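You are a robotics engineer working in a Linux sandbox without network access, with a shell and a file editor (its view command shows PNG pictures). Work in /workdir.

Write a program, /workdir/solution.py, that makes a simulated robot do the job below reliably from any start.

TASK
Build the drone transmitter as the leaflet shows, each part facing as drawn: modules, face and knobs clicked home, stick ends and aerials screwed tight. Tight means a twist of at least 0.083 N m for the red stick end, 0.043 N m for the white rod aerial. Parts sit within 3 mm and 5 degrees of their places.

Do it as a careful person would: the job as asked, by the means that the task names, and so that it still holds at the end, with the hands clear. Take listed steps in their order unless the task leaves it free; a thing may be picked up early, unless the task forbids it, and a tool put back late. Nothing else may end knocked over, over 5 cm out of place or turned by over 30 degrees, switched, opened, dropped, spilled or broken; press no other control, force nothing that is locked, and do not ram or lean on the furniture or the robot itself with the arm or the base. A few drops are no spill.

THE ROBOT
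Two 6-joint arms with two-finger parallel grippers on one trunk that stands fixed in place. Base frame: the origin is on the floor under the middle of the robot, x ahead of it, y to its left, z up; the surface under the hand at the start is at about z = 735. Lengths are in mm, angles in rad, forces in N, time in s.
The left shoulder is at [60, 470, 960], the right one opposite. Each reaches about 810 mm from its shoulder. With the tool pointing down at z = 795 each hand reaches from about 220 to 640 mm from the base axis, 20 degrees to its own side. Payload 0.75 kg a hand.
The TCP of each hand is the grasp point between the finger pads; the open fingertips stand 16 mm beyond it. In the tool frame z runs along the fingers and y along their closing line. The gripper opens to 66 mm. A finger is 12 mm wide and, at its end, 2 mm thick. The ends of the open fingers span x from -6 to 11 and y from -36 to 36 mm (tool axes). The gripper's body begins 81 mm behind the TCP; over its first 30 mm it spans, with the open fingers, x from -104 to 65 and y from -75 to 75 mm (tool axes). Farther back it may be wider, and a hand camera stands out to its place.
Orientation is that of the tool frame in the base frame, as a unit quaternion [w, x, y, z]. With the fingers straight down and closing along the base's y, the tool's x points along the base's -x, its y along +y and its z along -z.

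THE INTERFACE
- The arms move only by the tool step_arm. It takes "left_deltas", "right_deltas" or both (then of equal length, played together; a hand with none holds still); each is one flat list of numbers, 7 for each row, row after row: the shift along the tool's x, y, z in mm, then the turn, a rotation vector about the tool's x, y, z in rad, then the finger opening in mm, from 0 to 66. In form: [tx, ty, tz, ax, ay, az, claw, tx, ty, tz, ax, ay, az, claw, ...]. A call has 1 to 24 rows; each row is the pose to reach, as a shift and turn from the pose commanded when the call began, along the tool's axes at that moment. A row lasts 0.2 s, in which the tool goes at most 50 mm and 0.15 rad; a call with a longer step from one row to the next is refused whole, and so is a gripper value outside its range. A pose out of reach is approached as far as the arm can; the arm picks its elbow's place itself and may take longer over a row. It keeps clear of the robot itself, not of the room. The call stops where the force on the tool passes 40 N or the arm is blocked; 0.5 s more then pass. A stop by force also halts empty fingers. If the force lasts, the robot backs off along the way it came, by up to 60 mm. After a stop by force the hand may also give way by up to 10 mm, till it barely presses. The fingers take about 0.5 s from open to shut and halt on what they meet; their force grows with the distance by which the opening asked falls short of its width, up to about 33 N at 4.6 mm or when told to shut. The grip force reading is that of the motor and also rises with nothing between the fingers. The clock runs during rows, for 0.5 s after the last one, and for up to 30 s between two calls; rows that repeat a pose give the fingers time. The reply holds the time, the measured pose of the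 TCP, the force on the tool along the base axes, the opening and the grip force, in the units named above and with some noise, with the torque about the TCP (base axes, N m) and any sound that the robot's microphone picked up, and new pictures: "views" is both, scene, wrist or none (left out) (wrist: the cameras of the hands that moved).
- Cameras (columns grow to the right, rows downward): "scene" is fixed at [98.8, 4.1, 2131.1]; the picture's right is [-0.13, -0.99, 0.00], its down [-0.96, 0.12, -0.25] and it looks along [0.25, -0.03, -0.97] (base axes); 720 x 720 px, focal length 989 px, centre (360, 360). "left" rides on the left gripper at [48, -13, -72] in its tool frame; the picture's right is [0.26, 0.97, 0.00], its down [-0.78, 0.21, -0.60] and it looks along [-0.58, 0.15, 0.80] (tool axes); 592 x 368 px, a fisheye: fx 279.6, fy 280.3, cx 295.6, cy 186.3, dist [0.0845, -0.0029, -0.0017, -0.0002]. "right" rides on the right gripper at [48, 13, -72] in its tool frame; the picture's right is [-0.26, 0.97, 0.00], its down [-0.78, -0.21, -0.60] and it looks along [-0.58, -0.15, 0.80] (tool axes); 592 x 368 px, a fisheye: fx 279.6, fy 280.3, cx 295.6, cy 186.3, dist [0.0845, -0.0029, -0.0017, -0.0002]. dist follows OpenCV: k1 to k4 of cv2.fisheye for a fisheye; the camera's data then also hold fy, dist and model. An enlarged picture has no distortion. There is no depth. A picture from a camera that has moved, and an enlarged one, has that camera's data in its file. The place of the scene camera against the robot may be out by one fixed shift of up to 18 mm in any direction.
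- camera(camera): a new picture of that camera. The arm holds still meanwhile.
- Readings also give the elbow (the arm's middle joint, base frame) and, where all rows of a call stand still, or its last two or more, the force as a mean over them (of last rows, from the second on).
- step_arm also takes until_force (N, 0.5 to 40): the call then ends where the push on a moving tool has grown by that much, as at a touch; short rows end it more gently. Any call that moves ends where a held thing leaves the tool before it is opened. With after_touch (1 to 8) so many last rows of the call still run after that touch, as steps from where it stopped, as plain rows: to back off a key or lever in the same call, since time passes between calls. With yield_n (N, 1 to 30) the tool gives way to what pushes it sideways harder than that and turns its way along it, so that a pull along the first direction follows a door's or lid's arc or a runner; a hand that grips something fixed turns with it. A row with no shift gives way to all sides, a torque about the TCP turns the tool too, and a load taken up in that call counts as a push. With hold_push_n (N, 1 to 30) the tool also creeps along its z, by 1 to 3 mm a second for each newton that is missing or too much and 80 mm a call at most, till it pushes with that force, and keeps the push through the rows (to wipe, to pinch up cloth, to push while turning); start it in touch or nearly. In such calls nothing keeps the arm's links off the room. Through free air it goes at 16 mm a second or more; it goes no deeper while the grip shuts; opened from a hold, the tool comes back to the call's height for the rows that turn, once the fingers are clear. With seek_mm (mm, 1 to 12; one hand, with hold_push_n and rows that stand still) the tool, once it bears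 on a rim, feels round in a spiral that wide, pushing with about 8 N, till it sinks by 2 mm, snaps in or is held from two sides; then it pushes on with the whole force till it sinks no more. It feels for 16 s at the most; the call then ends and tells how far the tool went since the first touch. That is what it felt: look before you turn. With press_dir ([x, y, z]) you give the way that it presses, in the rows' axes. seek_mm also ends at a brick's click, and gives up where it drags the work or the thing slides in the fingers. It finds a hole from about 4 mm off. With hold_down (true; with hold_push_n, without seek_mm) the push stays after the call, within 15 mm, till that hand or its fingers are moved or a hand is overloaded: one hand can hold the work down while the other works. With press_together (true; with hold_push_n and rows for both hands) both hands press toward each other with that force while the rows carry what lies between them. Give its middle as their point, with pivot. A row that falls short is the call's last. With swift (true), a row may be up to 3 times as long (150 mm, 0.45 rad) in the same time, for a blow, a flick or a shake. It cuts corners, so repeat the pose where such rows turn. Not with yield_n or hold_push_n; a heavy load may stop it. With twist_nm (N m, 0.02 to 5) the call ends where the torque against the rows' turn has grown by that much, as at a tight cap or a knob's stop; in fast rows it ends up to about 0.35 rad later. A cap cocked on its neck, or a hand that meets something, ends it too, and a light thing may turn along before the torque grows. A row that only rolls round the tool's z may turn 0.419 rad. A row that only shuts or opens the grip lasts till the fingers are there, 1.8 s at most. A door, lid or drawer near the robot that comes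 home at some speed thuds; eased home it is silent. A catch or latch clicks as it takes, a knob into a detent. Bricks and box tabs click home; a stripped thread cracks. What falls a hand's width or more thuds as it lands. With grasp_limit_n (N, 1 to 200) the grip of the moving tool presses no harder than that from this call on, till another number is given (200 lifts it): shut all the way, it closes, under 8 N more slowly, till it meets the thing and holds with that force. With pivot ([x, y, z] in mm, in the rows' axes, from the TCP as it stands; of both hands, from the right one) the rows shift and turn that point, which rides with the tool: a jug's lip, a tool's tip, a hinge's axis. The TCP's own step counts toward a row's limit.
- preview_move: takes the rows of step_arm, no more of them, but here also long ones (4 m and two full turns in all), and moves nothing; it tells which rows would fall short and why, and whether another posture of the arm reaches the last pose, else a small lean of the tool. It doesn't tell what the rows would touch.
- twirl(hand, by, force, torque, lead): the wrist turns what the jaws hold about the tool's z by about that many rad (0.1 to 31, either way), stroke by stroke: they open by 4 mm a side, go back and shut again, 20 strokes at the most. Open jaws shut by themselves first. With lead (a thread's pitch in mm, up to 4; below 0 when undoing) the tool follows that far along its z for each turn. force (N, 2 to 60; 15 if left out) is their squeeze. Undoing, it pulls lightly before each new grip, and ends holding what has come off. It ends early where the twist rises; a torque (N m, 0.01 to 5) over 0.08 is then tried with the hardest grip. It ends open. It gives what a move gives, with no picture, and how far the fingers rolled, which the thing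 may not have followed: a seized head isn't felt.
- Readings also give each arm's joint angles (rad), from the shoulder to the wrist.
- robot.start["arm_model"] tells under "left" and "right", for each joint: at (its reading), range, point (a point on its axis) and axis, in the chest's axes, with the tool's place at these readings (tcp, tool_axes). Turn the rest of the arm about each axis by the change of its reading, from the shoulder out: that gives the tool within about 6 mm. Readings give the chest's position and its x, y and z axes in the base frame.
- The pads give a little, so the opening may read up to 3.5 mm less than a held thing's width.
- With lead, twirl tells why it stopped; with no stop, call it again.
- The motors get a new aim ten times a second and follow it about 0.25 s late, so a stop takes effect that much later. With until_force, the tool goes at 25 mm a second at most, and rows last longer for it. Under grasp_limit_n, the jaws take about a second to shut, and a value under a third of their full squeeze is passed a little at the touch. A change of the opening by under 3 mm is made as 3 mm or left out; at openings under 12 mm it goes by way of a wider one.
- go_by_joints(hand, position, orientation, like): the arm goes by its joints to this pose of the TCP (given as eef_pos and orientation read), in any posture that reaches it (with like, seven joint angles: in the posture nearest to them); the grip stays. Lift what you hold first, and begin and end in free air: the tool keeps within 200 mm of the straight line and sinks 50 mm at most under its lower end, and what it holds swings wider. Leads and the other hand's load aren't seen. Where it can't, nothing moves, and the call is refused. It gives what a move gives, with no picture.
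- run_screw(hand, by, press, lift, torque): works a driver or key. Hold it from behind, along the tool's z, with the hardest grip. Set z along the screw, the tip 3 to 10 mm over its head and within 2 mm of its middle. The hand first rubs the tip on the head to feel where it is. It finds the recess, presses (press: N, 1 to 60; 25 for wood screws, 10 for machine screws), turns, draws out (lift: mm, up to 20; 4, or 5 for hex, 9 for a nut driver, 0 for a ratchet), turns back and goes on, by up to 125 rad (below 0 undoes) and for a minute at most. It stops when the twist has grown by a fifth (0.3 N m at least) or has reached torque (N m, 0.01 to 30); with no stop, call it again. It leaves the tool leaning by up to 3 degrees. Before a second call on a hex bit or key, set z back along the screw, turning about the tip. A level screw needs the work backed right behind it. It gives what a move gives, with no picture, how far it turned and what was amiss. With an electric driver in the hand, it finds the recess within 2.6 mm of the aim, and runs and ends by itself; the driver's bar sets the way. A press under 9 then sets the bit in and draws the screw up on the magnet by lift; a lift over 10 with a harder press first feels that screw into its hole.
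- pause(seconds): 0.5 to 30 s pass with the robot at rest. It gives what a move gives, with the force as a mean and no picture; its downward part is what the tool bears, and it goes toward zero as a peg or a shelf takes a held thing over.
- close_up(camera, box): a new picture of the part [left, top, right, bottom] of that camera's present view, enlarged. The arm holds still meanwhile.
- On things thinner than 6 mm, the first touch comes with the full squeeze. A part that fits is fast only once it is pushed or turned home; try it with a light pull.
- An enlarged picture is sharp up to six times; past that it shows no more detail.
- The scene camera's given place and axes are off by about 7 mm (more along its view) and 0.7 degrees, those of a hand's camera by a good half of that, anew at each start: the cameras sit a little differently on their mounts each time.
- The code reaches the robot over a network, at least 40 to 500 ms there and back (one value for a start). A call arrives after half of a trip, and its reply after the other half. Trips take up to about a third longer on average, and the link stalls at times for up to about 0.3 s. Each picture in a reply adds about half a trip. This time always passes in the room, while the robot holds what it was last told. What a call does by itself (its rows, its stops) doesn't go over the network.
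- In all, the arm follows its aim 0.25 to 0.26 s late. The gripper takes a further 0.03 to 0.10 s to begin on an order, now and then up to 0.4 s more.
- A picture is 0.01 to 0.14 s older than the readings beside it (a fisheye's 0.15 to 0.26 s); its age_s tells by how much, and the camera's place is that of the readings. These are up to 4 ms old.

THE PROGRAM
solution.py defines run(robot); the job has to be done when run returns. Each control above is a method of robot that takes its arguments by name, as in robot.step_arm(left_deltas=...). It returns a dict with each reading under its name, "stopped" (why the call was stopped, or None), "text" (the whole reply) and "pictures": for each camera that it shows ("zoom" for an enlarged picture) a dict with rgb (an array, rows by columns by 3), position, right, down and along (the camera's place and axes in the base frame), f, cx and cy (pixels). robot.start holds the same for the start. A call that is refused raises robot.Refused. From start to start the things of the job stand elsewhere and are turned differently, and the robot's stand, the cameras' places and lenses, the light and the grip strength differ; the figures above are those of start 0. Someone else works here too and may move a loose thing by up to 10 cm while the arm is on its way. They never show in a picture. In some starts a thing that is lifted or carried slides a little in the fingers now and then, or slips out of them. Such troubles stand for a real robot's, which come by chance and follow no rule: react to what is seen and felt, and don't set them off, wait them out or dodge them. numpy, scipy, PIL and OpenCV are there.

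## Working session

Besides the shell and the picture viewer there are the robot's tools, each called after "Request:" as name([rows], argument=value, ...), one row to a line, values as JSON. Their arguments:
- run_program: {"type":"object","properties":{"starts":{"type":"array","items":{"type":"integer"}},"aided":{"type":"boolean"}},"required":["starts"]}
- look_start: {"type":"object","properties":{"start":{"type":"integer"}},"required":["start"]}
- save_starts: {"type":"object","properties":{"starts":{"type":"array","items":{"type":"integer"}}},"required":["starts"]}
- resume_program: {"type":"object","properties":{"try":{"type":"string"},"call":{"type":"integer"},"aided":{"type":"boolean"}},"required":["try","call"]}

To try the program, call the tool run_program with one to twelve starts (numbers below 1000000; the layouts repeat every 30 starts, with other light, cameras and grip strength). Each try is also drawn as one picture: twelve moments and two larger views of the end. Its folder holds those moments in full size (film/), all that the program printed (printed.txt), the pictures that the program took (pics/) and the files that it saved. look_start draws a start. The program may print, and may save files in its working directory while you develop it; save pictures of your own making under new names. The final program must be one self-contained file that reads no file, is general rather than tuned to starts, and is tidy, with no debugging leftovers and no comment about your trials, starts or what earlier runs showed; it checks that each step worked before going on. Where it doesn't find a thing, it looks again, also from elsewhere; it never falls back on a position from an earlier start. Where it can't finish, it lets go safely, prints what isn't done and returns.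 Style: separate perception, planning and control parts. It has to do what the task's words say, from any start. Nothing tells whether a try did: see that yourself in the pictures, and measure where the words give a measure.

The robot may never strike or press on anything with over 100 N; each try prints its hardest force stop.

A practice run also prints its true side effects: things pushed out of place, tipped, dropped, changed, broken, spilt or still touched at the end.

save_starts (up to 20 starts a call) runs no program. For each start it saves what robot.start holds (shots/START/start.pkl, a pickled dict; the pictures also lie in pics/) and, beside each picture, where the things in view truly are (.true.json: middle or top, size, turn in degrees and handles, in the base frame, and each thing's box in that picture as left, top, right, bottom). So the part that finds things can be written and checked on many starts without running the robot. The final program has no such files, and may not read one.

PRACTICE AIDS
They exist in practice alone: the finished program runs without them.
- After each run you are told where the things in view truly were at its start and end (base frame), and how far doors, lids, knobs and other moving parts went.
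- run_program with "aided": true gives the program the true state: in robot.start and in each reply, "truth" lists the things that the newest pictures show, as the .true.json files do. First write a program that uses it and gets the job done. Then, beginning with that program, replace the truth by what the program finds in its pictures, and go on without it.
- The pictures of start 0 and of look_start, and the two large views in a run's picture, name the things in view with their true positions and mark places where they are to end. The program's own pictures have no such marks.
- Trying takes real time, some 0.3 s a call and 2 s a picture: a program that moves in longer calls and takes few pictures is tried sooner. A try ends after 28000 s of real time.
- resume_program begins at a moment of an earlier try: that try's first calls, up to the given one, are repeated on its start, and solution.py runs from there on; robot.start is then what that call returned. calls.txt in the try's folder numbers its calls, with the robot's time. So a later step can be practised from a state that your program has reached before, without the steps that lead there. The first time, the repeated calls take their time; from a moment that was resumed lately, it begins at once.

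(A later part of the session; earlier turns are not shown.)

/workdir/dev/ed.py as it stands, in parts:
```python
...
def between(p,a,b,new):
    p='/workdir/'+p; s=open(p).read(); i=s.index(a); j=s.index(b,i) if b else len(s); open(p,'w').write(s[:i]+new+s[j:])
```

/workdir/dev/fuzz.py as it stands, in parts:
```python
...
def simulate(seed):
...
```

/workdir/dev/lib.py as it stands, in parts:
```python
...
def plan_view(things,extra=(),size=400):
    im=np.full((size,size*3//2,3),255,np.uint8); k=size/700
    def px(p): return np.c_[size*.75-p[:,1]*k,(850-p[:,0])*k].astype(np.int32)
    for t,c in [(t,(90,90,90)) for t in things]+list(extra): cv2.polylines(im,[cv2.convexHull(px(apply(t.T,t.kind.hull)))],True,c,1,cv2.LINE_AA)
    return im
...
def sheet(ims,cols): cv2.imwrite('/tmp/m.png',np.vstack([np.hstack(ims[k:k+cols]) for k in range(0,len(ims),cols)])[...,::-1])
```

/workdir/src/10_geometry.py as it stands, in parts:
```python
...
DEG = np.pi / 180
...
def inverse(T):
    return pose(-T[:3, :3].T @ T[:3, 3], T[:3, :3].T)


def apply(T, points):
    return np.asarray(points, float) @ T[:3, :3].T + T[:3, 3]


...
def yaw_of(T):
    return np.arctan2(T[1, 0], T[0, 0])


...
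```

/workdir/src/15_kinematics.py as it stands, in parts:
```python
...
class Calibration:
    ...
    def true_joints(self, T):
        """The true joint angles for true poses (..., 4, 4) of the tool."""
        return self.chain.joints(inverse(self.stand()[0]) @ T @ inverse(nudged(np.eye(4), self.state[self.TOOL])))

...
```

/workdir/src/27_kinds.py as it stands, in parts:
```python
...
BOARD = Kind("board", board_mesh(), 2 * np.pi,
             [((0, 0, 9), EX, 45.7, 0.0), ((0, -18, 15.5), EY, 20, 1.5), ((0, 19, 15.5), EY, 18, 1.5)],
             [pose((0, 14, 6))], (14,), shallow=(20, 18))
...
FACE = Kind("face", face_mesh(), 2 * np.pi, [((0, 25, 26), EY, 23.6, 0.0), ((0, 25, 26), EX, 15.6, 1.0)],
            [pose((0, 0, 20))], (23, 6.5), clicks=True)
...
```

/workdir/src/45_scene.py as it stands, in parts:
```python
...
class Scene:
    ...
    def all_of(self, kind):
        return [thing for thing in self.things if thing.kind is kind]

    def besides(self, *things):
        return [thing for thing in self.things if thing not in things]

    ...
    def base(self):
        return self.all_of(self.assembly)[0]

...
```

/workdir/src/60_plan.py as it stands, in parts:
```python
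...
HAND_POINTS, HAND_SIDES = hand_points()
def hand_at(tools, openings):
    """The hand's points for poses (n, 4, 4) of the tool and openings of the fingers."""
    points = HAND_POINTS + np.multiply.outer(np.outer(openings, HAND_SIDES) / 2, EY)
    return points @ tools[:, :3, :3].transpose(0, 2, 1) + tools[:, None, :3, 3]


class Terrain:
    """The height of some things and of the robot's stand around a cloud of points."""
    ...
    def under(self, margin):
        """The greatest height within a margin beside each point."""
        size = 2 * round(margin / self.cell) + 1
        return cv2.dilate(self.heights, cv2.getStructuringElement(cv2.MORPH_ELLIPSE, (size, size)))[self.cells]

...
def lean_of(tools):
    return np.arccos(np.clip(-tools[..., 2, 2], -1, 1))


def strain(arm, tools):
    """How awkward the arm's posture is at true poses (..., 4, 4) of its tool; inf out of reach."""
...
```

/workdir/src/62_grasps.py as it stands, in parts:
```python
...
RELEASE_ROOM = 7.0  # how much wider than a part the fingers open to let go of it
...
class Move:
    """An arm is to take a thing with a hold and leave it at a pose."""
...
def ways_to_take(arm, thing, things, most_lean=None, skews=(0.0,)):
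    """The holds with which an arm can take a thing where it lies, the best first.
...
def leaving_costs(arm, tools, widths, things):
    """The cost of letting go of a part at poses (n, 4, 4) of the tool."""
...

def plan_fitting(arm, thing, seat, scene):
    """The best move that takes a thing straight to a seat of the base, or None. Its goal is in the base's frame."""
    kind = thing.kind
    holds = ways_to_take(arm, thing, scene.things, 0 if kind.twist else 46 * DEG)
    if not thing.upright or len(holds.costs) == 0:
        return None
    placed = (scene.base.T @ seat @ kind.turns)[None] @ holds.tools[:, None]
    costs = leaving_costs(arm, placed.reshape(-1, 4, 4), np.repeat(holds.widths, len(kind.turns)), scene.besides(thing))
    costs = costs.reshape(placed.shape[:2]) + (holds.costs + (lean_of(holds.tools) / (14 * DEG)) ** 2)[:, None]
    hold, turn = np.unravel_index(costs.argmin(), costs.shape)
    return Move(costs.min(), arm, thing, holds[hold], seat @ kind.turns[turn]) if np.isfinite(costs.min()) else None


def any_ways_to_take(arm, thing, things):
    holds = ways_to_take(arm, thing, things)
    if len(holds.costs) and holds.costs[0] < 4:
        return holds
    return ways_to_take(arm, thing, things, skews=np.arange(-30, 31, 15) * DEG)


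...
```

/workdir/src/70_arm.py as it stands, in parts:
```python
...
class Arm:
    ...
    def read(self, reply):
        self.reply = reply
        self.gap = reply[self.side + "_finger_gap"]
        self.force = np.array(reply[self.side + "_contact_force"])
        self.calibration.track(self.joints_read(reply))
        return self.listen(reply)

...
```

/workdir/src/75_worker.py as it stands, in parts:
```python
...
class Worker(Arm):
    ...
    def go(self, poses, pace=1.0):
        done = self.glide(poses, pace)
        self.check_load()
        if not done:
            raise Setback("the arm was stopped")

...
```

```bash
cd /workdir && cat dev/lib.py | cut -c1-220 && cat src/45_scene.py
```

```text
import os,glob,pickle,json,time,sys
os.environ['OPENBLAS_NUM_THREADS']='1'
for _f in sorted(glob.glob('/workdir/src/*.py')): exec(compile(open(_f).read(),_f,'exec'))
def log(*a,**k): pass
def keep(*a): pass
def checkpoint(*a): pass
np.set_printoptions(precision=2,suppress=True,linewidth=200)
sys.path.insert(0,'/workdir/dev'); from mont import mont
def load(p): return pickle.load(open(p,'rb'))
def start_of(s): return load(f'/workdir/shots/{s}/start.pkl')
def V(e):
    v=View(dict(rgb=e['rgb'],f=e['f'],cx=e['c'][0]+.5,cy=e['c'][1]+.5,position=e['T'][:3,3],right=e['T'][:3,0],down=e['T'][:3,1],along=e['T'][:3,2])); v.hand=fingers_mesh(e['gap']).moved(inverse(e['mount'])); return v
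TN={'base':BASE,'face':FACE,'battery':BATTERY,'board':BOARD,'display':DISPLAY,'radio':RADIO,'motor':MOTOR,'toggle':TOGGLE,'stick unit':STICK,'knob':KNOB,'stick end':CAP,'aerial':AERIAL}
def truth_things(s):
    out=[]
    for t in json.load(open(glob.glob(f'/workdir/shots/{s%30}/pics/*scene.true.json')[0]))['things']:
        k=[v for n,v in TN.items() if n in t['name']][0]; c=t['centre']; T=flat_pose(c[0],c[1],735,t['yaw']*DEG)
        if k is BASE: T=T@pose((0,-10.5,0))
        if k is AERIAL: T[2,3]=745
        if k is CAP: T=CAP.resting(np.array(c),rot(EZ*(t['yaw']*DEG+np.pi))@CAP.rests[0][0])
        out.append(Thing(k,T))
    return out
def draw(v,mesh,T,size=400,pad=0.15,others=(),im=None):
    o=Outline(v,mesh,T,others,count=1200)
    px=o.project(T)[0]
    if len(px)==0: return cv2.resize(v.rgb,(size,size))
    lo,hi=px.min(0),px.max(0); c=(lo+hi)/2; r=(hi-lo).max()*(0.5+pad); s=size/2/r
    im=cv2.warpAffine(v.rgb,np.array([[s,0,size/2-s*c[0]],[0,s,size/2-s*c[1]]]),(size,size),flags=cv2.INTER_CUBIC)
    im=(255*(im/255.)**0.8).astype(np.uint8)
    for p in (px-c)*s+size/2: cv2.circle(im,(int(p[0]*16),int(p[1]*16)),10,(255,0,255),-1,cv2.LINE_AA,4)
    return im
class FakeRobot:
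    def __init__(self,s): self.start=start_of(s)
def fake_arms(s): r=FakeRobot(s); return {h:Arm(r,h) for h in ('right','left')}
def full_truth(s):
    T=truth_things(s); a=[t for t in T if t.kind is AERIAL][0]
    H=a.T@pose((22.5,0,-10)); T+=[Thing(HOLDER,H),Thing(AERIAL,H@HOLDER_SEATS[1])]
    return T
def fake_scene(s):
    sc=Scene(); sc.things=full_truth(s); sc.mat=(sc.cells[...,0]>min(t.middle[0] for t in sc.things)-35)&(abs(sc.cells[...,1])<650)&(sc.cells[...,0]<800); return sc
def plan_view(things,extra=(),size=400):
    im=np.full((size,size*3//2,3),255,np.uint8); k=size/700
    def px(p): return np.c_[size*.75-p[:,1]*k,(850-p[:,0])*k].astype(np.int32)
    for t,c in [(t,(90,90,90)) for t in things]+list(extra): cv2.polylines(im,[cv2.convexHull(px(apply(t.T,t.kind.hull)))],True,c,1,cv2.LINE_AA)
    return im
NAMES={k.name:k for k in KINDS+LOADED_HOLDERS}
def keeps(run):
    f=open(f'/workdir/runs/{run}/keep.pkl','rb'); out=[]
    try:
        while True: e=pickle.load(f); e['run']=run; out.append(e)
    except Exception: return out
import functools
@functools.cache
def pic_files(run):
    files=sorted(glob.glob(f'/workdir/runs/{run}/pics/*_zoom.png'),key=lambda p:int(p.split('/')[-1].split('_')[0]))
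    calls=[int(l.split()[0]) for l in open(f'/workdir/runs/{run}/calls.txt') if 'close_up' in l]
    return dict(zip(calls[::-1],files[::-1]))
def pic(run,call):
    p=pic_files(run)[call]; return cv2.imread(p)[...,::-1].copy(),json.load(open(p[:-3]+'json'))
def show(run,calls,cols=3,size=500):
    P=pic_files(run); calls=[max(c for c in P if c<=k) for k in calls]; mont([pic(run,c)[0] for c in calls],cols,size,labels=calls)
def KV(e,off=0):
    rgb,j=pic(e['run'],e['call']-off); T=e['T']
    v=View(dict(rgb=rgb,f=j.get('f',j.get('focal')),cx=j['cx'],cy=j['cy'],position=T[:3,3],right=T[:3,0],down=T[:3,1],along=T[:3,2]),e['mat'])
    v.hand=Mesh(e['hand'].astype(float),None,None,None,None); return v
def KK(name,e): return NAMES[name] if name!='base' else replace(BASE,mesh=join(BASE.mesh,*[NAMES[n].mesh.moved(T) for n,T in e['seats']]))
def KM(e): return KK(e['what'],e).mesh
def KO(e):
    c=e['prior'][0][:3,3]; T=[(n,T) for n,T in e['things'] if norm(T[:2,3]-c[:2])<200]
    same=[x for x in T if x[0]==e['what']]; me=min(same,key=lambda x:norm(x[1][:3,3]-c)) if same else None
    return [KK(n,e).mesh.moved(t) for n,t in T if me is None or t is not me[1] or norm(t[:3,3]-c)>15]
def KD(e,size=400,pad=.15): return draw(KV(e),KM(e),e['found'][0],size,pad,KO(e))
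def JJ(run):
    f=open(f'/workdir/runs/{run}/joints.pkl','rb'); out=[]
    try:
        while True: out.append(pickle.load(f))
    except Exception: return out
def scatter(series,xl,yl,title='',size=(360,260),grid=(.2,10)):
    im=np.full((size[1],size[0],3),255,np.uint8); X=lambda x:int((x-xl[0])/(xl[1]-xl[0])*size[0]); Y=lambda y:int((yl[1]-y)/(yl[1]-yl[0])*size[1])
    for x in np.arange(np.ceil(xl[0]/grid[0])*grid[0],xl[1],grid[0]): cv2.line(im,(X(x),0),(X(x),size[1]),(225,)*3); cv2.putText(im,'%g'%round(x,2),(X(x),size[1]-3),0,.33,(0,0,0))
    for y in np.arange(np.ceil(yl[0]/grid[1])*grid[1],yl[1],grid[1]): cv2.line(im,(0,Y(y)),(size[0],Y(y)),(225,)*3 if y else (120,)*3); cv2.putText(im,'%g'%y,(1,Y(y)),0,.33,(0,0,0))
    for xs,ys,c,r in series:
        for x,y in zip(xs,ys): cv2.circle(im,(X(x),Y(y)),r,c,-1)
    cv2.putText(im,title,(40,14),0,.5,(0,0,0)); cv2.rectangle(im,(0,0),size,(0,0,0)); return im
def sheet(ims,cols): cv2.imwrite('/tmp/m.png',np.vstack([np.hstack(ims[k:k+cols]) for k in range(0,len(ims),cols)])[...,::-1])


# =============================================================================
# Perception: what lies where on the table
# =============================================================================

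MAP_LOW, MAP_SIZE, MAT_CELL = np.array([100.0, -800.0]), np.array([900, 1600]), 5
LEAFLET_X = 660.0  # nothing is put down beyond this, where the leaflet stands
WORK_LOW, WORK_HIGH = np.array([190.0, -640.0]), np.array([800.0, 640.0])


def on_map(grid, points):
    """The values of a map of the table at points."""
    cells = np.clip((points[..., :2] - MAP_LOW) // MAT_CELL, 0, np.array(grid.shape) - 1).astype(int)
    return grid[cells[..., 0], cells[..., 1]]


def off_mat(view, pixels):
    """Which pixels look past the near edge or the sides of the mat."""
    points = view.on_plane(pixels)
    return (points[:, 0] < LEAFLET_X) & ~on_map(view.mat_map, points)


def silhouette(view, quads, grow=0):
    """The pixels that quads, given in the camera's frame, cover."""
    mask = np.zeros(view.size[::-1], np.uint8)
    ahead = quads[quads[..., 2].max(1) > 5]
    for corners in np.clip(view.pixels(ahead) * 4, -1e5, 1e5).astype(np.int32):
        cv2.fillConvexPoly(mask, corners, 1, shift=2)
    return cv2.dilate(mask, np.ones((2 * grow + 1,) * 2, np.uint8)) > 0


@dataclass
class Blob:
    middle: np.ndarray  # where its middle lies if that is just above the table
    corners: np.ndarray
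    area: float
    whole: bool  # hardly any of it is cut off by the fingers or the picture's border


def find_blobs(view, known):
    """Patches that are neither mat, nor fingers, nor one of the known things."""
    hidden = silhouette(view, view.hand.quads, 6)
    hidden[:2] = hidden[-2:] = hidden[:, :2] = hidden[:, -2:] = True
    rest = ~view.mat & ~hidden
    rest[rest] = ~off_mat(view, np.argwhere(rest)[:, ::-1])
    for thing in known:
        local = view.local(apply(thing.T, thing.kind.hull))
        if local[:, 2].min() > 10:
            cover = np.zeros(rest.shape, np.uint8)
            outer = cv2.convexHull(view.pixels(local).astype(np.int32))
            cv2.fillConvexPoly(cover, outer, 1)
            cv2.polylines(cover, [outer], True, 1, int(2 + 8 * view.f / local[:, 2].mean()))
            rest &= cover == 0
    rest = cv2.morphologyEx(rest.astype(np.uint8), cv2.MORPH_OPEN, np.ones((3, 3), np.uint8))
    rest = cv2.morphologyEx(rest, cv2.MORPH_CLOSE, np.ones((5, 5), np.uint8))
    count, labels, stats, middles = cv2.connectedComponentsWithStats(rest)
    rims = labels * (cv2.erode(rest, None) == 0)
    cuts = rims[cv2.dilate(hidden.astype(np.uint8), np.ones((5, 5), np.uint8)) > 0]
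    whole = np.bincount(cuts, minlength=count) < 0.12 * np.bincount(rims.ravel(), minlength=count)
    blobs = []
    for label, middle in enumerate(view.on_plane(middles[1:], TABLE_Z + 10), 1):
        left, top, width, height, pixels = stats[label]
        local = view.local(middle)
        area = pixels * local[2] ** 3 / norm(local) / view.f ** 2
        near = norm(local) < 1.9 * (view.T[2, 3] - TABLE_Z)
        if near and 60 < area < 36000 and (middle[:2] > WORK_LOW).all() and (middle[:2] < WORK_HIGH).all():
            corners = np.array([(0, 0), (0, 1), (1, 0), (1, 1)]) * (width, height) + (left, top)
            blobs.append(Blob(middle, view.on_plane(corners, TABLE_Z + 10), area, whole[label]))
    return blobs


class Scene:
    """The things found so far, the parts that have become one with the base, and where bare mat has been seen."""

    def __init__(self):
        self.things = []
        self.assembly, self.fitted = BASE, []
        self.glimpses = []  # blobs that were seen only in part
        self.cells = MAP_LOW + (np.indices(MAP_SIZE // MAT_CELL).transpose(1, 2, 0) + 0.5) * MAT_CELL
        self.bare, self.mat = np.zeros((2, *self.cells.shape[:2]), bool)

    def all_of(self, kind):
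        return [thing for thing in self.things if thing.kind is kind]

    def besides(self, *things):
        return [thing for thing in self.things if thing not in things]

    @property
    def base(self):
        return self.all_of(self.assembly)[0]

    def lacking(self):
        """The kinds of which fewer have been found than there are."""
        return [kind for kind in (self.assembly, HOLDER, *LEAFLET_ORDER)
                if len(self.all_of(kind)) + self.fitted.count(kind) < max(len(kind.seats), 1)]

    def leads(self):
        """Where something was glimpsed that no known thing accounts for, the largest first."""
        points = []
        for blob in sorted(self.glimpses, key=lambda blob: -blob.area):
            if blob.middle[0] < LEAFLET_X and not self.around(blob.middle, 5) and all(norm(blob.middle - p) > 60 for p in points):
                points.append(blob.middle)
        self.glimpses = []
        return points[:4]

    def rack(self):
        """The holder and the aerials that stand on it."""
        holders = self.all_of(HOLDER)
        return holders + [aerial for aerial in self.all_of(AERIAL) for holder in holders
                          if aerial.upright and norm((aerial.middle - holder.middle)[:2]) < 35]

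    def astray(self, thing):
        """Whether a loose part lies on something on which it does not belong."""
        return not thing.on_table and thing not in self.rack()

    def expected(self, point, any_way):
        """The kinds that may turn up at a point: those that are lacking, and those that may have been moved there.

        Unless they may lie any way, the aerials that are not known to be elsewhere stand on the holder.
        """
        near = [thing.kind for thing in self.things if thing.kind.radius < 60 and thing.kind is not AERIAL
                and norm((thing.middle - point)[:2]) < 125]
        kinds = list(dict.fromkeys(self.lacking() + near))
        pinned = 2 - self.fitted.count(AERIAL) - sum(aerial not in self.rack() for aerial in self.all_of(AERIAL))
        if any_way:
            return kinds + LOADED_HOLDERS[1:pinned + 1] * (HOLDER in kinds)
        return [LOADED_HOLDERS[pinned] if kind is HOLDER else kind for kind in kinds if kind is not AERIAL]

    def add(self, thing):
        """Takes in a thing; if its kind is complete, it stands for the nearest one of them."""
        if thing.kind in LOADED_HOLDERS:
            aerials = [Thing(AERIAL, thing.T @ seat) for seat in HOLDER_SEATS[:LOADED_HOLDERS.index(thing.kind)]]
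            self.things = self.besides(*self.rack()) + [Thing(HOLDER, thing.T)] + aerials
        elif thing.kind in self.lacking():
            self.things.append(thing)
        else:
            min(self.all_of(thing.kind), key=lambda other: norm(other.middle - thing.middle)).T = thing.T

    def forget(self, thing):
        """Drops a thing that is no longer where it was; the holder and its aerials go together."""
        self.things = self.besides(*self.rack()) if thing in self.rack() else self.besides(thing)

    def join_to_base(self, thing, seat):
        base = self.base
        base.kind = self.assembly = replace(base.kind, mesh=join(base.kind.mesh, thing.kind.mesh.moved(seat)))
        self.things.remove(thing)
        self.fitted.append(thing.kind)

    def around(self, point, reach, without=None):
        """The shapes of the things near a point."""
        return [thing.mesh for thing in self.things
                if thing is not without and norm((thing.middle - point)[:2]) < reach + thing.kind.radius]

    def note_mat(self, view):
        local = view.local(np.dstack([self.cells, np.full(self.bare.shape, TABLE_Z)]))
        pixels = view.pixels(local)
        seen = view.inside(pixels, 2) & (norm(local) < 2 * (view.T[2, 3] - TABLE_Z)) & (local[..., 2] > 0)
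        mat = cv2.erode((view.mat & ~silhouette(view, view.hand.quads, 6)).astype(np.uint8), np.ones((3, 3), np.uint8))
        self.bare |= seen & (sample(mat, pixels) > 0)
        bare = cv2.morphologyEx(self.bare.astype(np.uint8), cv2.MORPH_OPEN, np.ones((3, 3), np.uint8))
        count, labels, stats, _ = cv2.connectedComponentsWithStats(bare)
        if count > 1:
            largest = (labels == 1 + stats[1:, cv2.CC_STAT_AREA].argmax()).astype(np.uint8)
            self.mat[:] = cv2.erode(cv2.fillConvexPoly(largest, cv2.convexHull(cv2.findNonZero(largest)), 1), None)

    def room(self, things):
        """A map of the distance to the nearest of some things or to the edge of the mat."""
        free = (self.mat & (self.cells[..., 0] < LEAFLET_X)).astype(np.uint8)
        for thing in things:
            cells = (apply(thing.T, thing.kind.hull)[:, :2] - MAP_LOW) // MAT_CELL
            cv2.fillConvexPoly(free, cv2.convexHull(cells[:, ::-1].astype(np.int32)), 0)
        return cv2.distanceTransform(free, cv2.DIST_L2, 5) * MAT_CELL
```

```bash
cd /workdir && timeout 500 python3 dev/fuzz.py - 31 63 2>&1 | cut -c1-400 | head
```

```text
31 STUCK one step takes too many moves (board) moves 33 maxd 511 Br5 aerial/r1 aerial/r1 15s
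63 STUCK one step takes too many moves (face) moves 44 maxd 501 face/l19 Bl6 face/l11 aerial/r0 aerial/r0 face/l10 face/l10 face/l10 face/l10 face/l10 face/l10 face/l10 face/l10 face/l10 face/l10 face/l10 face/l10 face/l10 face/l10 face/l10 face/l10 face/l10 face/l10 face/l10 face/l10 face/l10 face/l10 face/l10 face/l10 face/l10 11s
```

```bash
cd /workdir && cat > /tmp/f31.py <<'E'
import sys; sys.argv=sys.argv[:1]
exec(open('/workdir/dev/fuzz.py').read())
job,txt=simulate(31); print(txt[:200])
sc=job.scene; F=job.fitter
th=sc.all_of(BOARD)[0]; seat=BOARD.seats[0]
print('board',th.middle,yaw_of(th.T)/DEG,'base',sc.base.middle,yaw_of(sc.base.T)/DEG)
holds=ways_to_take(F,th,sc.things,46*DEG)
print(len(holds.costs),holds.costs[:10])
placed=(sc.base.T@seat@BOARD.turns)[None]@holds.tools[:,None]
P=placed.reshape(-1,4,4)
st=strain(F,P); print('strain',st[:12])
print('q',F.calibration.true_joints(P)[:6], F.chain.low,F.chain.high)
print('lc',leaving_costs(F,P,np.repeat(holds.widths,len(BOARD.turns)),sc.besides(th))[:12])
print(BOARD.grips)
job2,txt=simulate(63)
sc2=job2.scene
im1=plan_view(sc.things,[(th,(255,0,0))],500); im2=plan_view(sc2.things,[(sc2.all_of(FACE)[0],(255,0,0))],500)
sheet([im1,im2],2)
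print(sc2.all_of(FACE)[0].middle, sc2.base.middle)
E
timeout 500 python3 /tmp/f31.py 2>&1 | cut -c1-300 | head -40; cat src/27_kinds.py
```

```text
31 STUCK one step takes too many moves (board) moves 33 maxd 511 Br5 aerial/r1 aerial/r1
board [302.5    2.5  742.95] -120.00000000000001 base [ 381.94 -158.28  749.82] 50.18309307613113
36 [0.11 0.17 0.22 0.26 0.42 0.56 0.87 0.91 1.38 1.5 ]
strain [0.12 0.08 0.16 0.22 0.1  0.3  0.14 0.36 0.46  inf  inf  inf]
q [[ 0.78  0.64  1.68  0.    0.83 -1.66]
 [ 0.86  0.64  1.69 -0.24  0.83 -1.42]
 [ 0.85  0.64  1.68 -0.24  0.83  1.71]
 [ 0.7   0.66  1.65  0.22  0.88 -1.89]
 [ 0.94  0.67  1.68 -0.46  0.87 -1.19]
 [ 0.93  0.66  1.68 -0.46  0.87  1.94]] [-3.05 -1.82  0.03 -3.05 -1.83 -3.05] [3.05 1.22 3.11 3.05 2.2  3.05]
lc [inf inf inf inf inf inf inf inf inf inf inf inf]
[((0, 0, 9), array([1., 0., 0.]), 45.7, 0.0), ((0, -18, 15.5), array([0., 1., 0.]), 20, 1.5), ((0, 19, 15.5), array([0., 1., 0.]), 18, 1.5)]
[402.5  302.5  751.35] [ 336.64 -141.86  764.85]


@dataclass(eq=False)
class Kind:
    """A kind of part: its shape, the ways to hold it, and how it goes into the transmitter."""
    name: str
    mesh: Mesh
    period: float  # the turn about z after which it looks the same; 0 if it is round
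    grips: list = ()  # (spot between the fingers, closing direction or None for any level one, width, cost)
    seats: list = ()  # its poses in the base's frame
    gates: tuple = (7.9,)  # how far above its seat it meets the things that guide it
    clicks: bool = False
    twist: float = 0.0  # the least twist (N m) with which it is screwed tight
    thread: float = 0.0  # how far it turns on its way down
    squeeze: float = 200.0  # the grip (N) with which it is tightened; the fingers slip before it comes to harm
    shallow: tuple = ()  # the widths of the grips with so little hold that the fingertips first have to touch down
    lies: bool = False  # it is found on its side
    favour: float = 1.0  # its weight against kinds that look much like it

    @cached_property
    def middle(self):
        return (self.mesh.low + self.mesh.high) / 2

    @cached_property
    def radius(self):
        return norm(self.mesh.quads.reshape(-1, 3)[:, :2]).max()

    @cached_property
    def hull(self):
        corners = self.mesh.quads.reshape(-1, 3)
        return corners[ConvexHull(corners).vertices]

    @cached_property
    def skin(self):
        return self.mesh.surface(max(6.0, self.radius / 6))

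    @cached_property
    def turns(self):
        """The turns about z that leave it looking the same."""
        return np.array([flat_pose(0, 0, 0, yaw) for yaw in np.arange(0, 2 * np.pi - 1e-6, self.period or 15 * DEG)])

    @cached_property
    def rests(self):
        """The ways it can lie, as rotations with the yaw after which they repeat; the usual one first."""
        sides = [(rot(EY * np.pi / 2) @ rot(EZ * turn), 2 * np.pi)
                 for turn in np.arange(0, max(self.period, 1) - 0.1, np.pi / 2)]
        upright, over = [(np.eye(3), self.period)], [(rot(EX * np.pi), self.period)]
        if self.radius > 45:
            return upright
        return sides + upright + over if self.lies else upright + sides + over

    def resting(self, middle, rotation):
        """Its pose on the table with its middle over a point."""
        return pose((*(middle - rotation @ self.middle)[:2], TABLE_Z - (self.hull @ rotation[2]).min()), rotation)

    @cached_property
    def holds(self):
        """All poses of the tool in the part's frame that grip it, with the widths and costs of these grips."""
        tools, widths, costs = [], [], []
        for spot, closing, width, cost in self.grips:
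            ways = [heading(k * 15 * DEG) for k in range(24)] if closing is None else [closing, -closing]
            for way, lean in itertools.product(ways, np.r_[-180:180:10, -135:180:90] * DEG):
                along = EX if way[2] else -EZ
                R = rot(way * lean) @ np.c_[np.cross(way, along), way, along]
                pinch = PINCH * (0, 1, 1) if self.twist and lean == 0 else PINCH  # it is to be on the wrist's axis
                tools.append(pose(spot - R @ pinch, R))
                widths.append(width)
                costs.append(cost)
        return np.array(tools), np.array(widths), np.array(costs)


THREAD_LEAD = 0.7 / (2 * np.pi)  # mm for each rad
ROUGH = 2.5  # the cost of a grip that is only good for moving a thing about


def box_grips(z, size_x, size_y):
    return [((0, 0, z), EY, size_y, 0.0), ((0, 0, z), EX, size_x, 0.3 if size_x < 50 else 1.5)]


def both_sides(x, y, z):
    return [pose((-x, y, z)), pose((x, y, z))]


BASE = Kind("base", base_mesh(), 2 * np.pi, [((0, 68.5, 14), EY, 3, 0.5), ((0, -68.5, 19), EY, 3, 2.0)]
            + [((side * 83.5, y, 14), EX, 3, 0.5) for side in (-1, 1) for y in (-41, 41)]
            + [((side * 40, 83, 11), EX, 22, 0.0) for side in (-1, 1)])
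BATTERY = Kind("battery", battery_mesh(), 2 * np.pi, box_grips(19, 58, 30), [pose((0, -47, 6))])
BOARD = Kind("board", board_mesh(), 2 * np.pi,
             [((0, 0, 9), EX, 45.7, 0.0), ((0, -18, 15.5), EY, 20, 1.5), ((0, 19, 15.5), EY, 18, 1.5)],
             [pose((0, 14, 6))], (14,), shallow=(20, 18))
RADIO = Kind("radio module", radio_mesh(), np.pi, box_grips(13, 29.7, 19.7), [pose((0, 33, 15.9))], (6,), clicks=True)
DISPLAY = Kind("display module", display_mesh(), 2 * np.pi, box_grips(14, 37.8, 25.7), [pose((0, -4, 15.9))], (6,),
               clicks=True)
MOTOR = Kind("motor", motor_mesh(), 0, [((0, 0, 16), None, 16, 0.0)], both_sides(56, -43, 6))
TOGGLE = Kind("toggle switch", toggle_mesh(), np.pi, box_grips(21, 18, 14) + [((0, 0, 33), None, 6.4, ROUGH)],
              both_sides(56, 51, 6))
STICK = Kind("stick unit", stick_mesh(), np.pi, box_grips(22, 43.5, 39.5) + [((0, 0, 51), None, 4, ROUGH)],
             both_sides(52, 8, 6))
FACE = Kind("face", face_mesh(), 2 * np.pi, [((0, 25, 26), EY, 23.6, 0.0), ((0, 25, 26), EX, 15.6, 1.0)],
            [pose((0, 0, 20))], (23, 6.5), clicks=True)
KNOB = Kind("knob", knob_mesh(), 0, [((0, 0, 9), None, 17.4, 0.0)], both_sides(27, 52, 39), (8,), clicks=True)
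CAP = Kind("stick end", cap_mesh(), 0, [((0, 0, 8), None, 12.3, 0.0), ((0, 0, 9), EZ, 18, ROUGH)],
           both_sides(52, 8, 50.6), (9.1,), twist=0.083, thread=8 * np.pi, lies=True)
AERIAL = Kind("aerial", aerial_mesh(), 0, [((0, 0, 48), None, 13.9, 0.0)], both_sides(40, 81, 20), (7.8,),
              twist=0.043, thread=12 * np.pi, squeeze=24.0)
HOLDER = Kind("aerial holder", holder_mesh(), np.pi)
HOLDER_SEATS = both_sides(22.5, 0, 10)
LOADED_HOLDERS = [HOLDER] + [Kind(f"holder with {count} aerials", join(HOLDER.mesh, *map(AERIAL.mesh.moved, HOLDER_SEATS[:count])),
                                  2 * np.pi / count, favour=1.15 ** count) for count in (1, 2)]
LEAFLET_ORDER = [BATTERY, BOARD, RADIO, DISPLAY, MOTOR, TOGGLE, STICK, FACE, KNOB, CAP, AERIAL]
KINDS = [BASE, HOLDER] + LEAFLET_ORDER  # DEV


@dataclass(eq=False)
class Thing:
    kind: Kind
    T: np.ndarray

    @property
    def mesh(self):
        return self.kind.mesh.moved(self.T)

    @property
    def middle(self):
        return apply(self.T, self.kind.middle)

    @property
    def upright(self):
        return self.T[2, 2] > 0.95

    @property
    def on_table(self):
        return apply(self.T, self.kind.hull)[:, 2].min() < TABLE_Z + 4
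```

View /tmp/m.png

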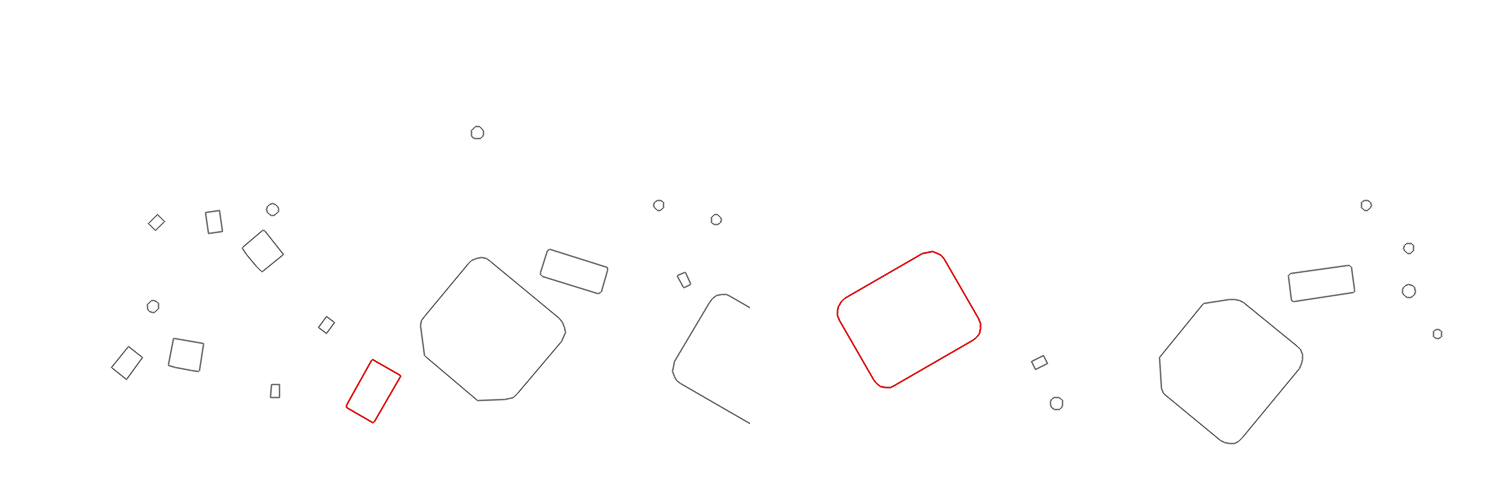

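```bash
cd /workdir && cat > /tmp/f31.py <<'E'
import sys; sys.argv=sys.argv[:1]
exec(open('/workdir/dev/fuzz.py').read())
job,txt=simulate(31)
sc=job.scene; F=job.fitter
th=sc.all_of(BOARD)[0]; seat=BOARD.seats[0]
holds=ways_to_take(F,th,sc.things,46*DEG)
placed=(sc.base.T@seat@BOARD.turns)[None]@holds.tools[:,None]
P=placed.reshape(-1,4,4)
print(holds.widths, lean_of(holds.tools)/DEG)
print(strain(F,P))
print('base only',leaving_costs(F,P,holds.widths,[sc.base]))
for k in range(3):
    print(k,(inverse(sc.base.T)@P[k])[:3])
    pts=hand_at(P[k:k+1],[holds.widths[k]+RELEASE_ROOM]); f=pts[:,HAND_SIDES!=0]
    T=Terrain([sc.base],f)
    for m in (0.4,2,4):
        h=T.under(m); bad=(h>0)&(T.above<h+m); print(m,bad.sum(), apply(inverse(sc.base.T),f[bad])[:3].round(1).tolist(),h[bad][:3])
E
timeout 500 python3 /tmp/f31.py 2>&1 | cut -c1-300 | head -60
```

```text
[45.7 45.7 45.7 45.7 45.7 45.7 45.7 45.7 45.7 18.  20.  18.  45.7 45.7 45.7 45.7 20.  45.7 45.7 45.7 45.7 45.7 45.7 18.  18.  20.  18.  18.  20.  45.7 20.  18.  20.  18.  20.  20. ] [ 0. 10. 10. 10. 20. 20. 30. 20. 30.  0.  0. 10.  0. 10. 10. 10. 10.  0. 20. 20. 30. 20. 30. 20.  0.  0. 10. 10. 10.  
[0.12 0.08 0.16 0.22 0.1  0.3  0.14 0.36 0.46  inf  inf  inf 0.12 0.08 0.16 0.22  inf 0.08 0.1  0.3  0.14 0.36 0.46  inf  inf  inf  inf  inf  inf 0.08  inf  inf  inf  inf  inf  inf]
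base only [inf inf inf inf inf inf inf inf inf inf inf inf inf inf inf inf inf inf inf inf inf inf inf inf inf inf inf inf inf inf inf inf inf inf inf inf]
0 [[-0.  -1.   0.   0. ]
 [-1.  -0.   0.  16.5]
 [ 0.   0.  -1.  27. ]]
0.4 19 [[-27.4, 18.2, 11.0], [-28.1, 18.2, 11.0], [-26.4, 17.2, 11.0]] [13.9 13.9 13.9]
2 44 [[-27.3, 19.4, 14.4], [-27.4, 18.2, 11.0], [-29.7, 18.2, 14.4]] [13.9 13.9 13.9]
4 70 [[-27.1, 20.6, 17.8], [-29.5, 20.6, 17.8], [-31.2, 20.6, 17.8]] [13.9 13.9 13.9]
1 [[ 0.   -1.    0.    0.  ]
 [-0.98 -0.   -0.17 18.55]
 [ 0.17  0.   -0.98 26.38]]
0.4 26 [[-27.3, 19.2, 13.5], [-27.4, 17.4, 10.3], [-29.7, 18.0, 13.7]] [13.9 13.9 13.9]
2 44 [[-27.3, 19.2, 13.5], [-27.4, 17.4, 10.3], [-29.7, 18.0, 13.7]] [13.9 13.9 13.9]
4 64 [[-27.1, 21.0, 16.6], [-29.5, 21.0, 16.6], [-31.2, 21.0, 16.6]] [13.9 13.9 13.9]
2 [[-0.    1.    0.    0.  ]
 [ 0.98  0.   -0.17 13.62]
 [-0.17  0.   -0.98 27.25]]
0.4 27 [[27.4, 9.2, 11.8], [28.2, 9.2, 11.8], [26.4, 10.1, 11.6]] [13.9 13.9 13.9]
2 44 [[27.3, 8.6, 15.3], [27.4, 9.2, 11.8], [29.7, 9.7, 15.1]] [13.9 13.9 13.9]
4 64 [[27.3, 8.6, 15.3], [27.4, 9.2, 11.8], [29.7, 9.7, 15.1]] [13.9 13.9 13.9]
```

```bash
cd /workdir && cp -r src /tmp/src_ctx9 && cat src/00_head.py && cat dev/ed.py && cat > /tmp/e1.py <<'E'
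exec(open('/workdir/dev/ed.py').read())
between('src/62_grasps.py','def plan_fitting(','def any_ways_to_take','''def seating_costs(arm, thing, tools, widths, seat, scene):
    """For each of some holds and each turn that suits the seat, the cost of setting a thing in and letting go."""
    turns = thing.kind.turns
    placed = (scene.base.T @ seat @ turns)[None] @ tools[:, None]
    costs = leaving_costs(arm, placed.reshape(-1, 4, 4), np.repeat(widths, len(turns)), scene.besides(thing))
    return costs.reshape(placed.shape[:2]) + (lean_of(tools)[:, None] / (14 * DEG)) ** 2


def plan_fitting(arm, thing, seat, scene):
    """The best move that takes a thing straight to a seat of the base, or None. Its goal is in the base's frame."""
    holds = ways_to_take(arm, thing, scene.things, exact=True)
    if not thing.upright or len(holds.costs) == 0:
        return None
    costs = seating_costs(arm, thing, holds.tools, holds.widths, seat, scene) + holds.costs[:, None]
    hold, turn = np.unravel_index(costs.argmin(), costs.shape)
    return Move(costs.min(), arm, thing, holds[hold], seat @ thing.kind.turns[turn]) if np.isfinite(costs.min()) else None


''')
E
sed -n 1,40p dev/build.py
```

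```text
"""Builds the drone transmitter of the leaflet with two soft arms.

Sections: geometry, shapes of the parts, perception, planning, control, the job.
Lengths are in mm, angles in rad. A pose is a 4 x 4 matrix.
"""
import itertools
from contextlib import suppress
from dataclasses import dataclass, replace
from functools import cached_property

import cv2
import numpy as np
from scipy.spatial import ConvexHull
from scipy.spatial.transform import Rotation

cv2.setNumThreads(1)

def edit(p,*pairs):
    p='/workdir/'+p; s=open(p).read()
    for a,b in pairs:
        assert a in s,(p,a); s=s.replace(a,b)
    open(p,'w').write(s)
def between(p,a,b,new):
    p='/workdir/'+p; s=open(p).read(); i=s.index(a); j=s.index(b,i) if b else len(s); open(p,'w').write(s[:i]+new+s[j:])
import sys,glob,json,re
# usage: build.py [--final] [--resume RUN CALL] [--stop N] [experiment.py]
a=sys.argv[1:]; s=''.join(open(f).read() for f in sorted(glob.glob('/workdir/src/*.py'))); cfg={}
if '--final' in a: s=''.join(l for l in s.splitlines(True) if not l.rstrip().endswith('# DEV'))
else:
    if '--resume' in a: i=a.index('--resume'); cfg['resume']=[a[i+1],int(a[i+2])]
    if '--stop' in a: cfg['stop']=int(a[a.index('--stop')+1])
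    s+='\n\n'+open('/workdir/dev/harness.py').read().replace("json.load(open('/workdir/dev/config.json'))",repr(cfg))
    for x in a:
        if x.endswith('.py'): s+='\n\n'+open(x).read()
open('/workdir/solution.py','w').write(s); compile(s,'s','exec'); print(len(s.splitlines()),'lines',cfg)
```

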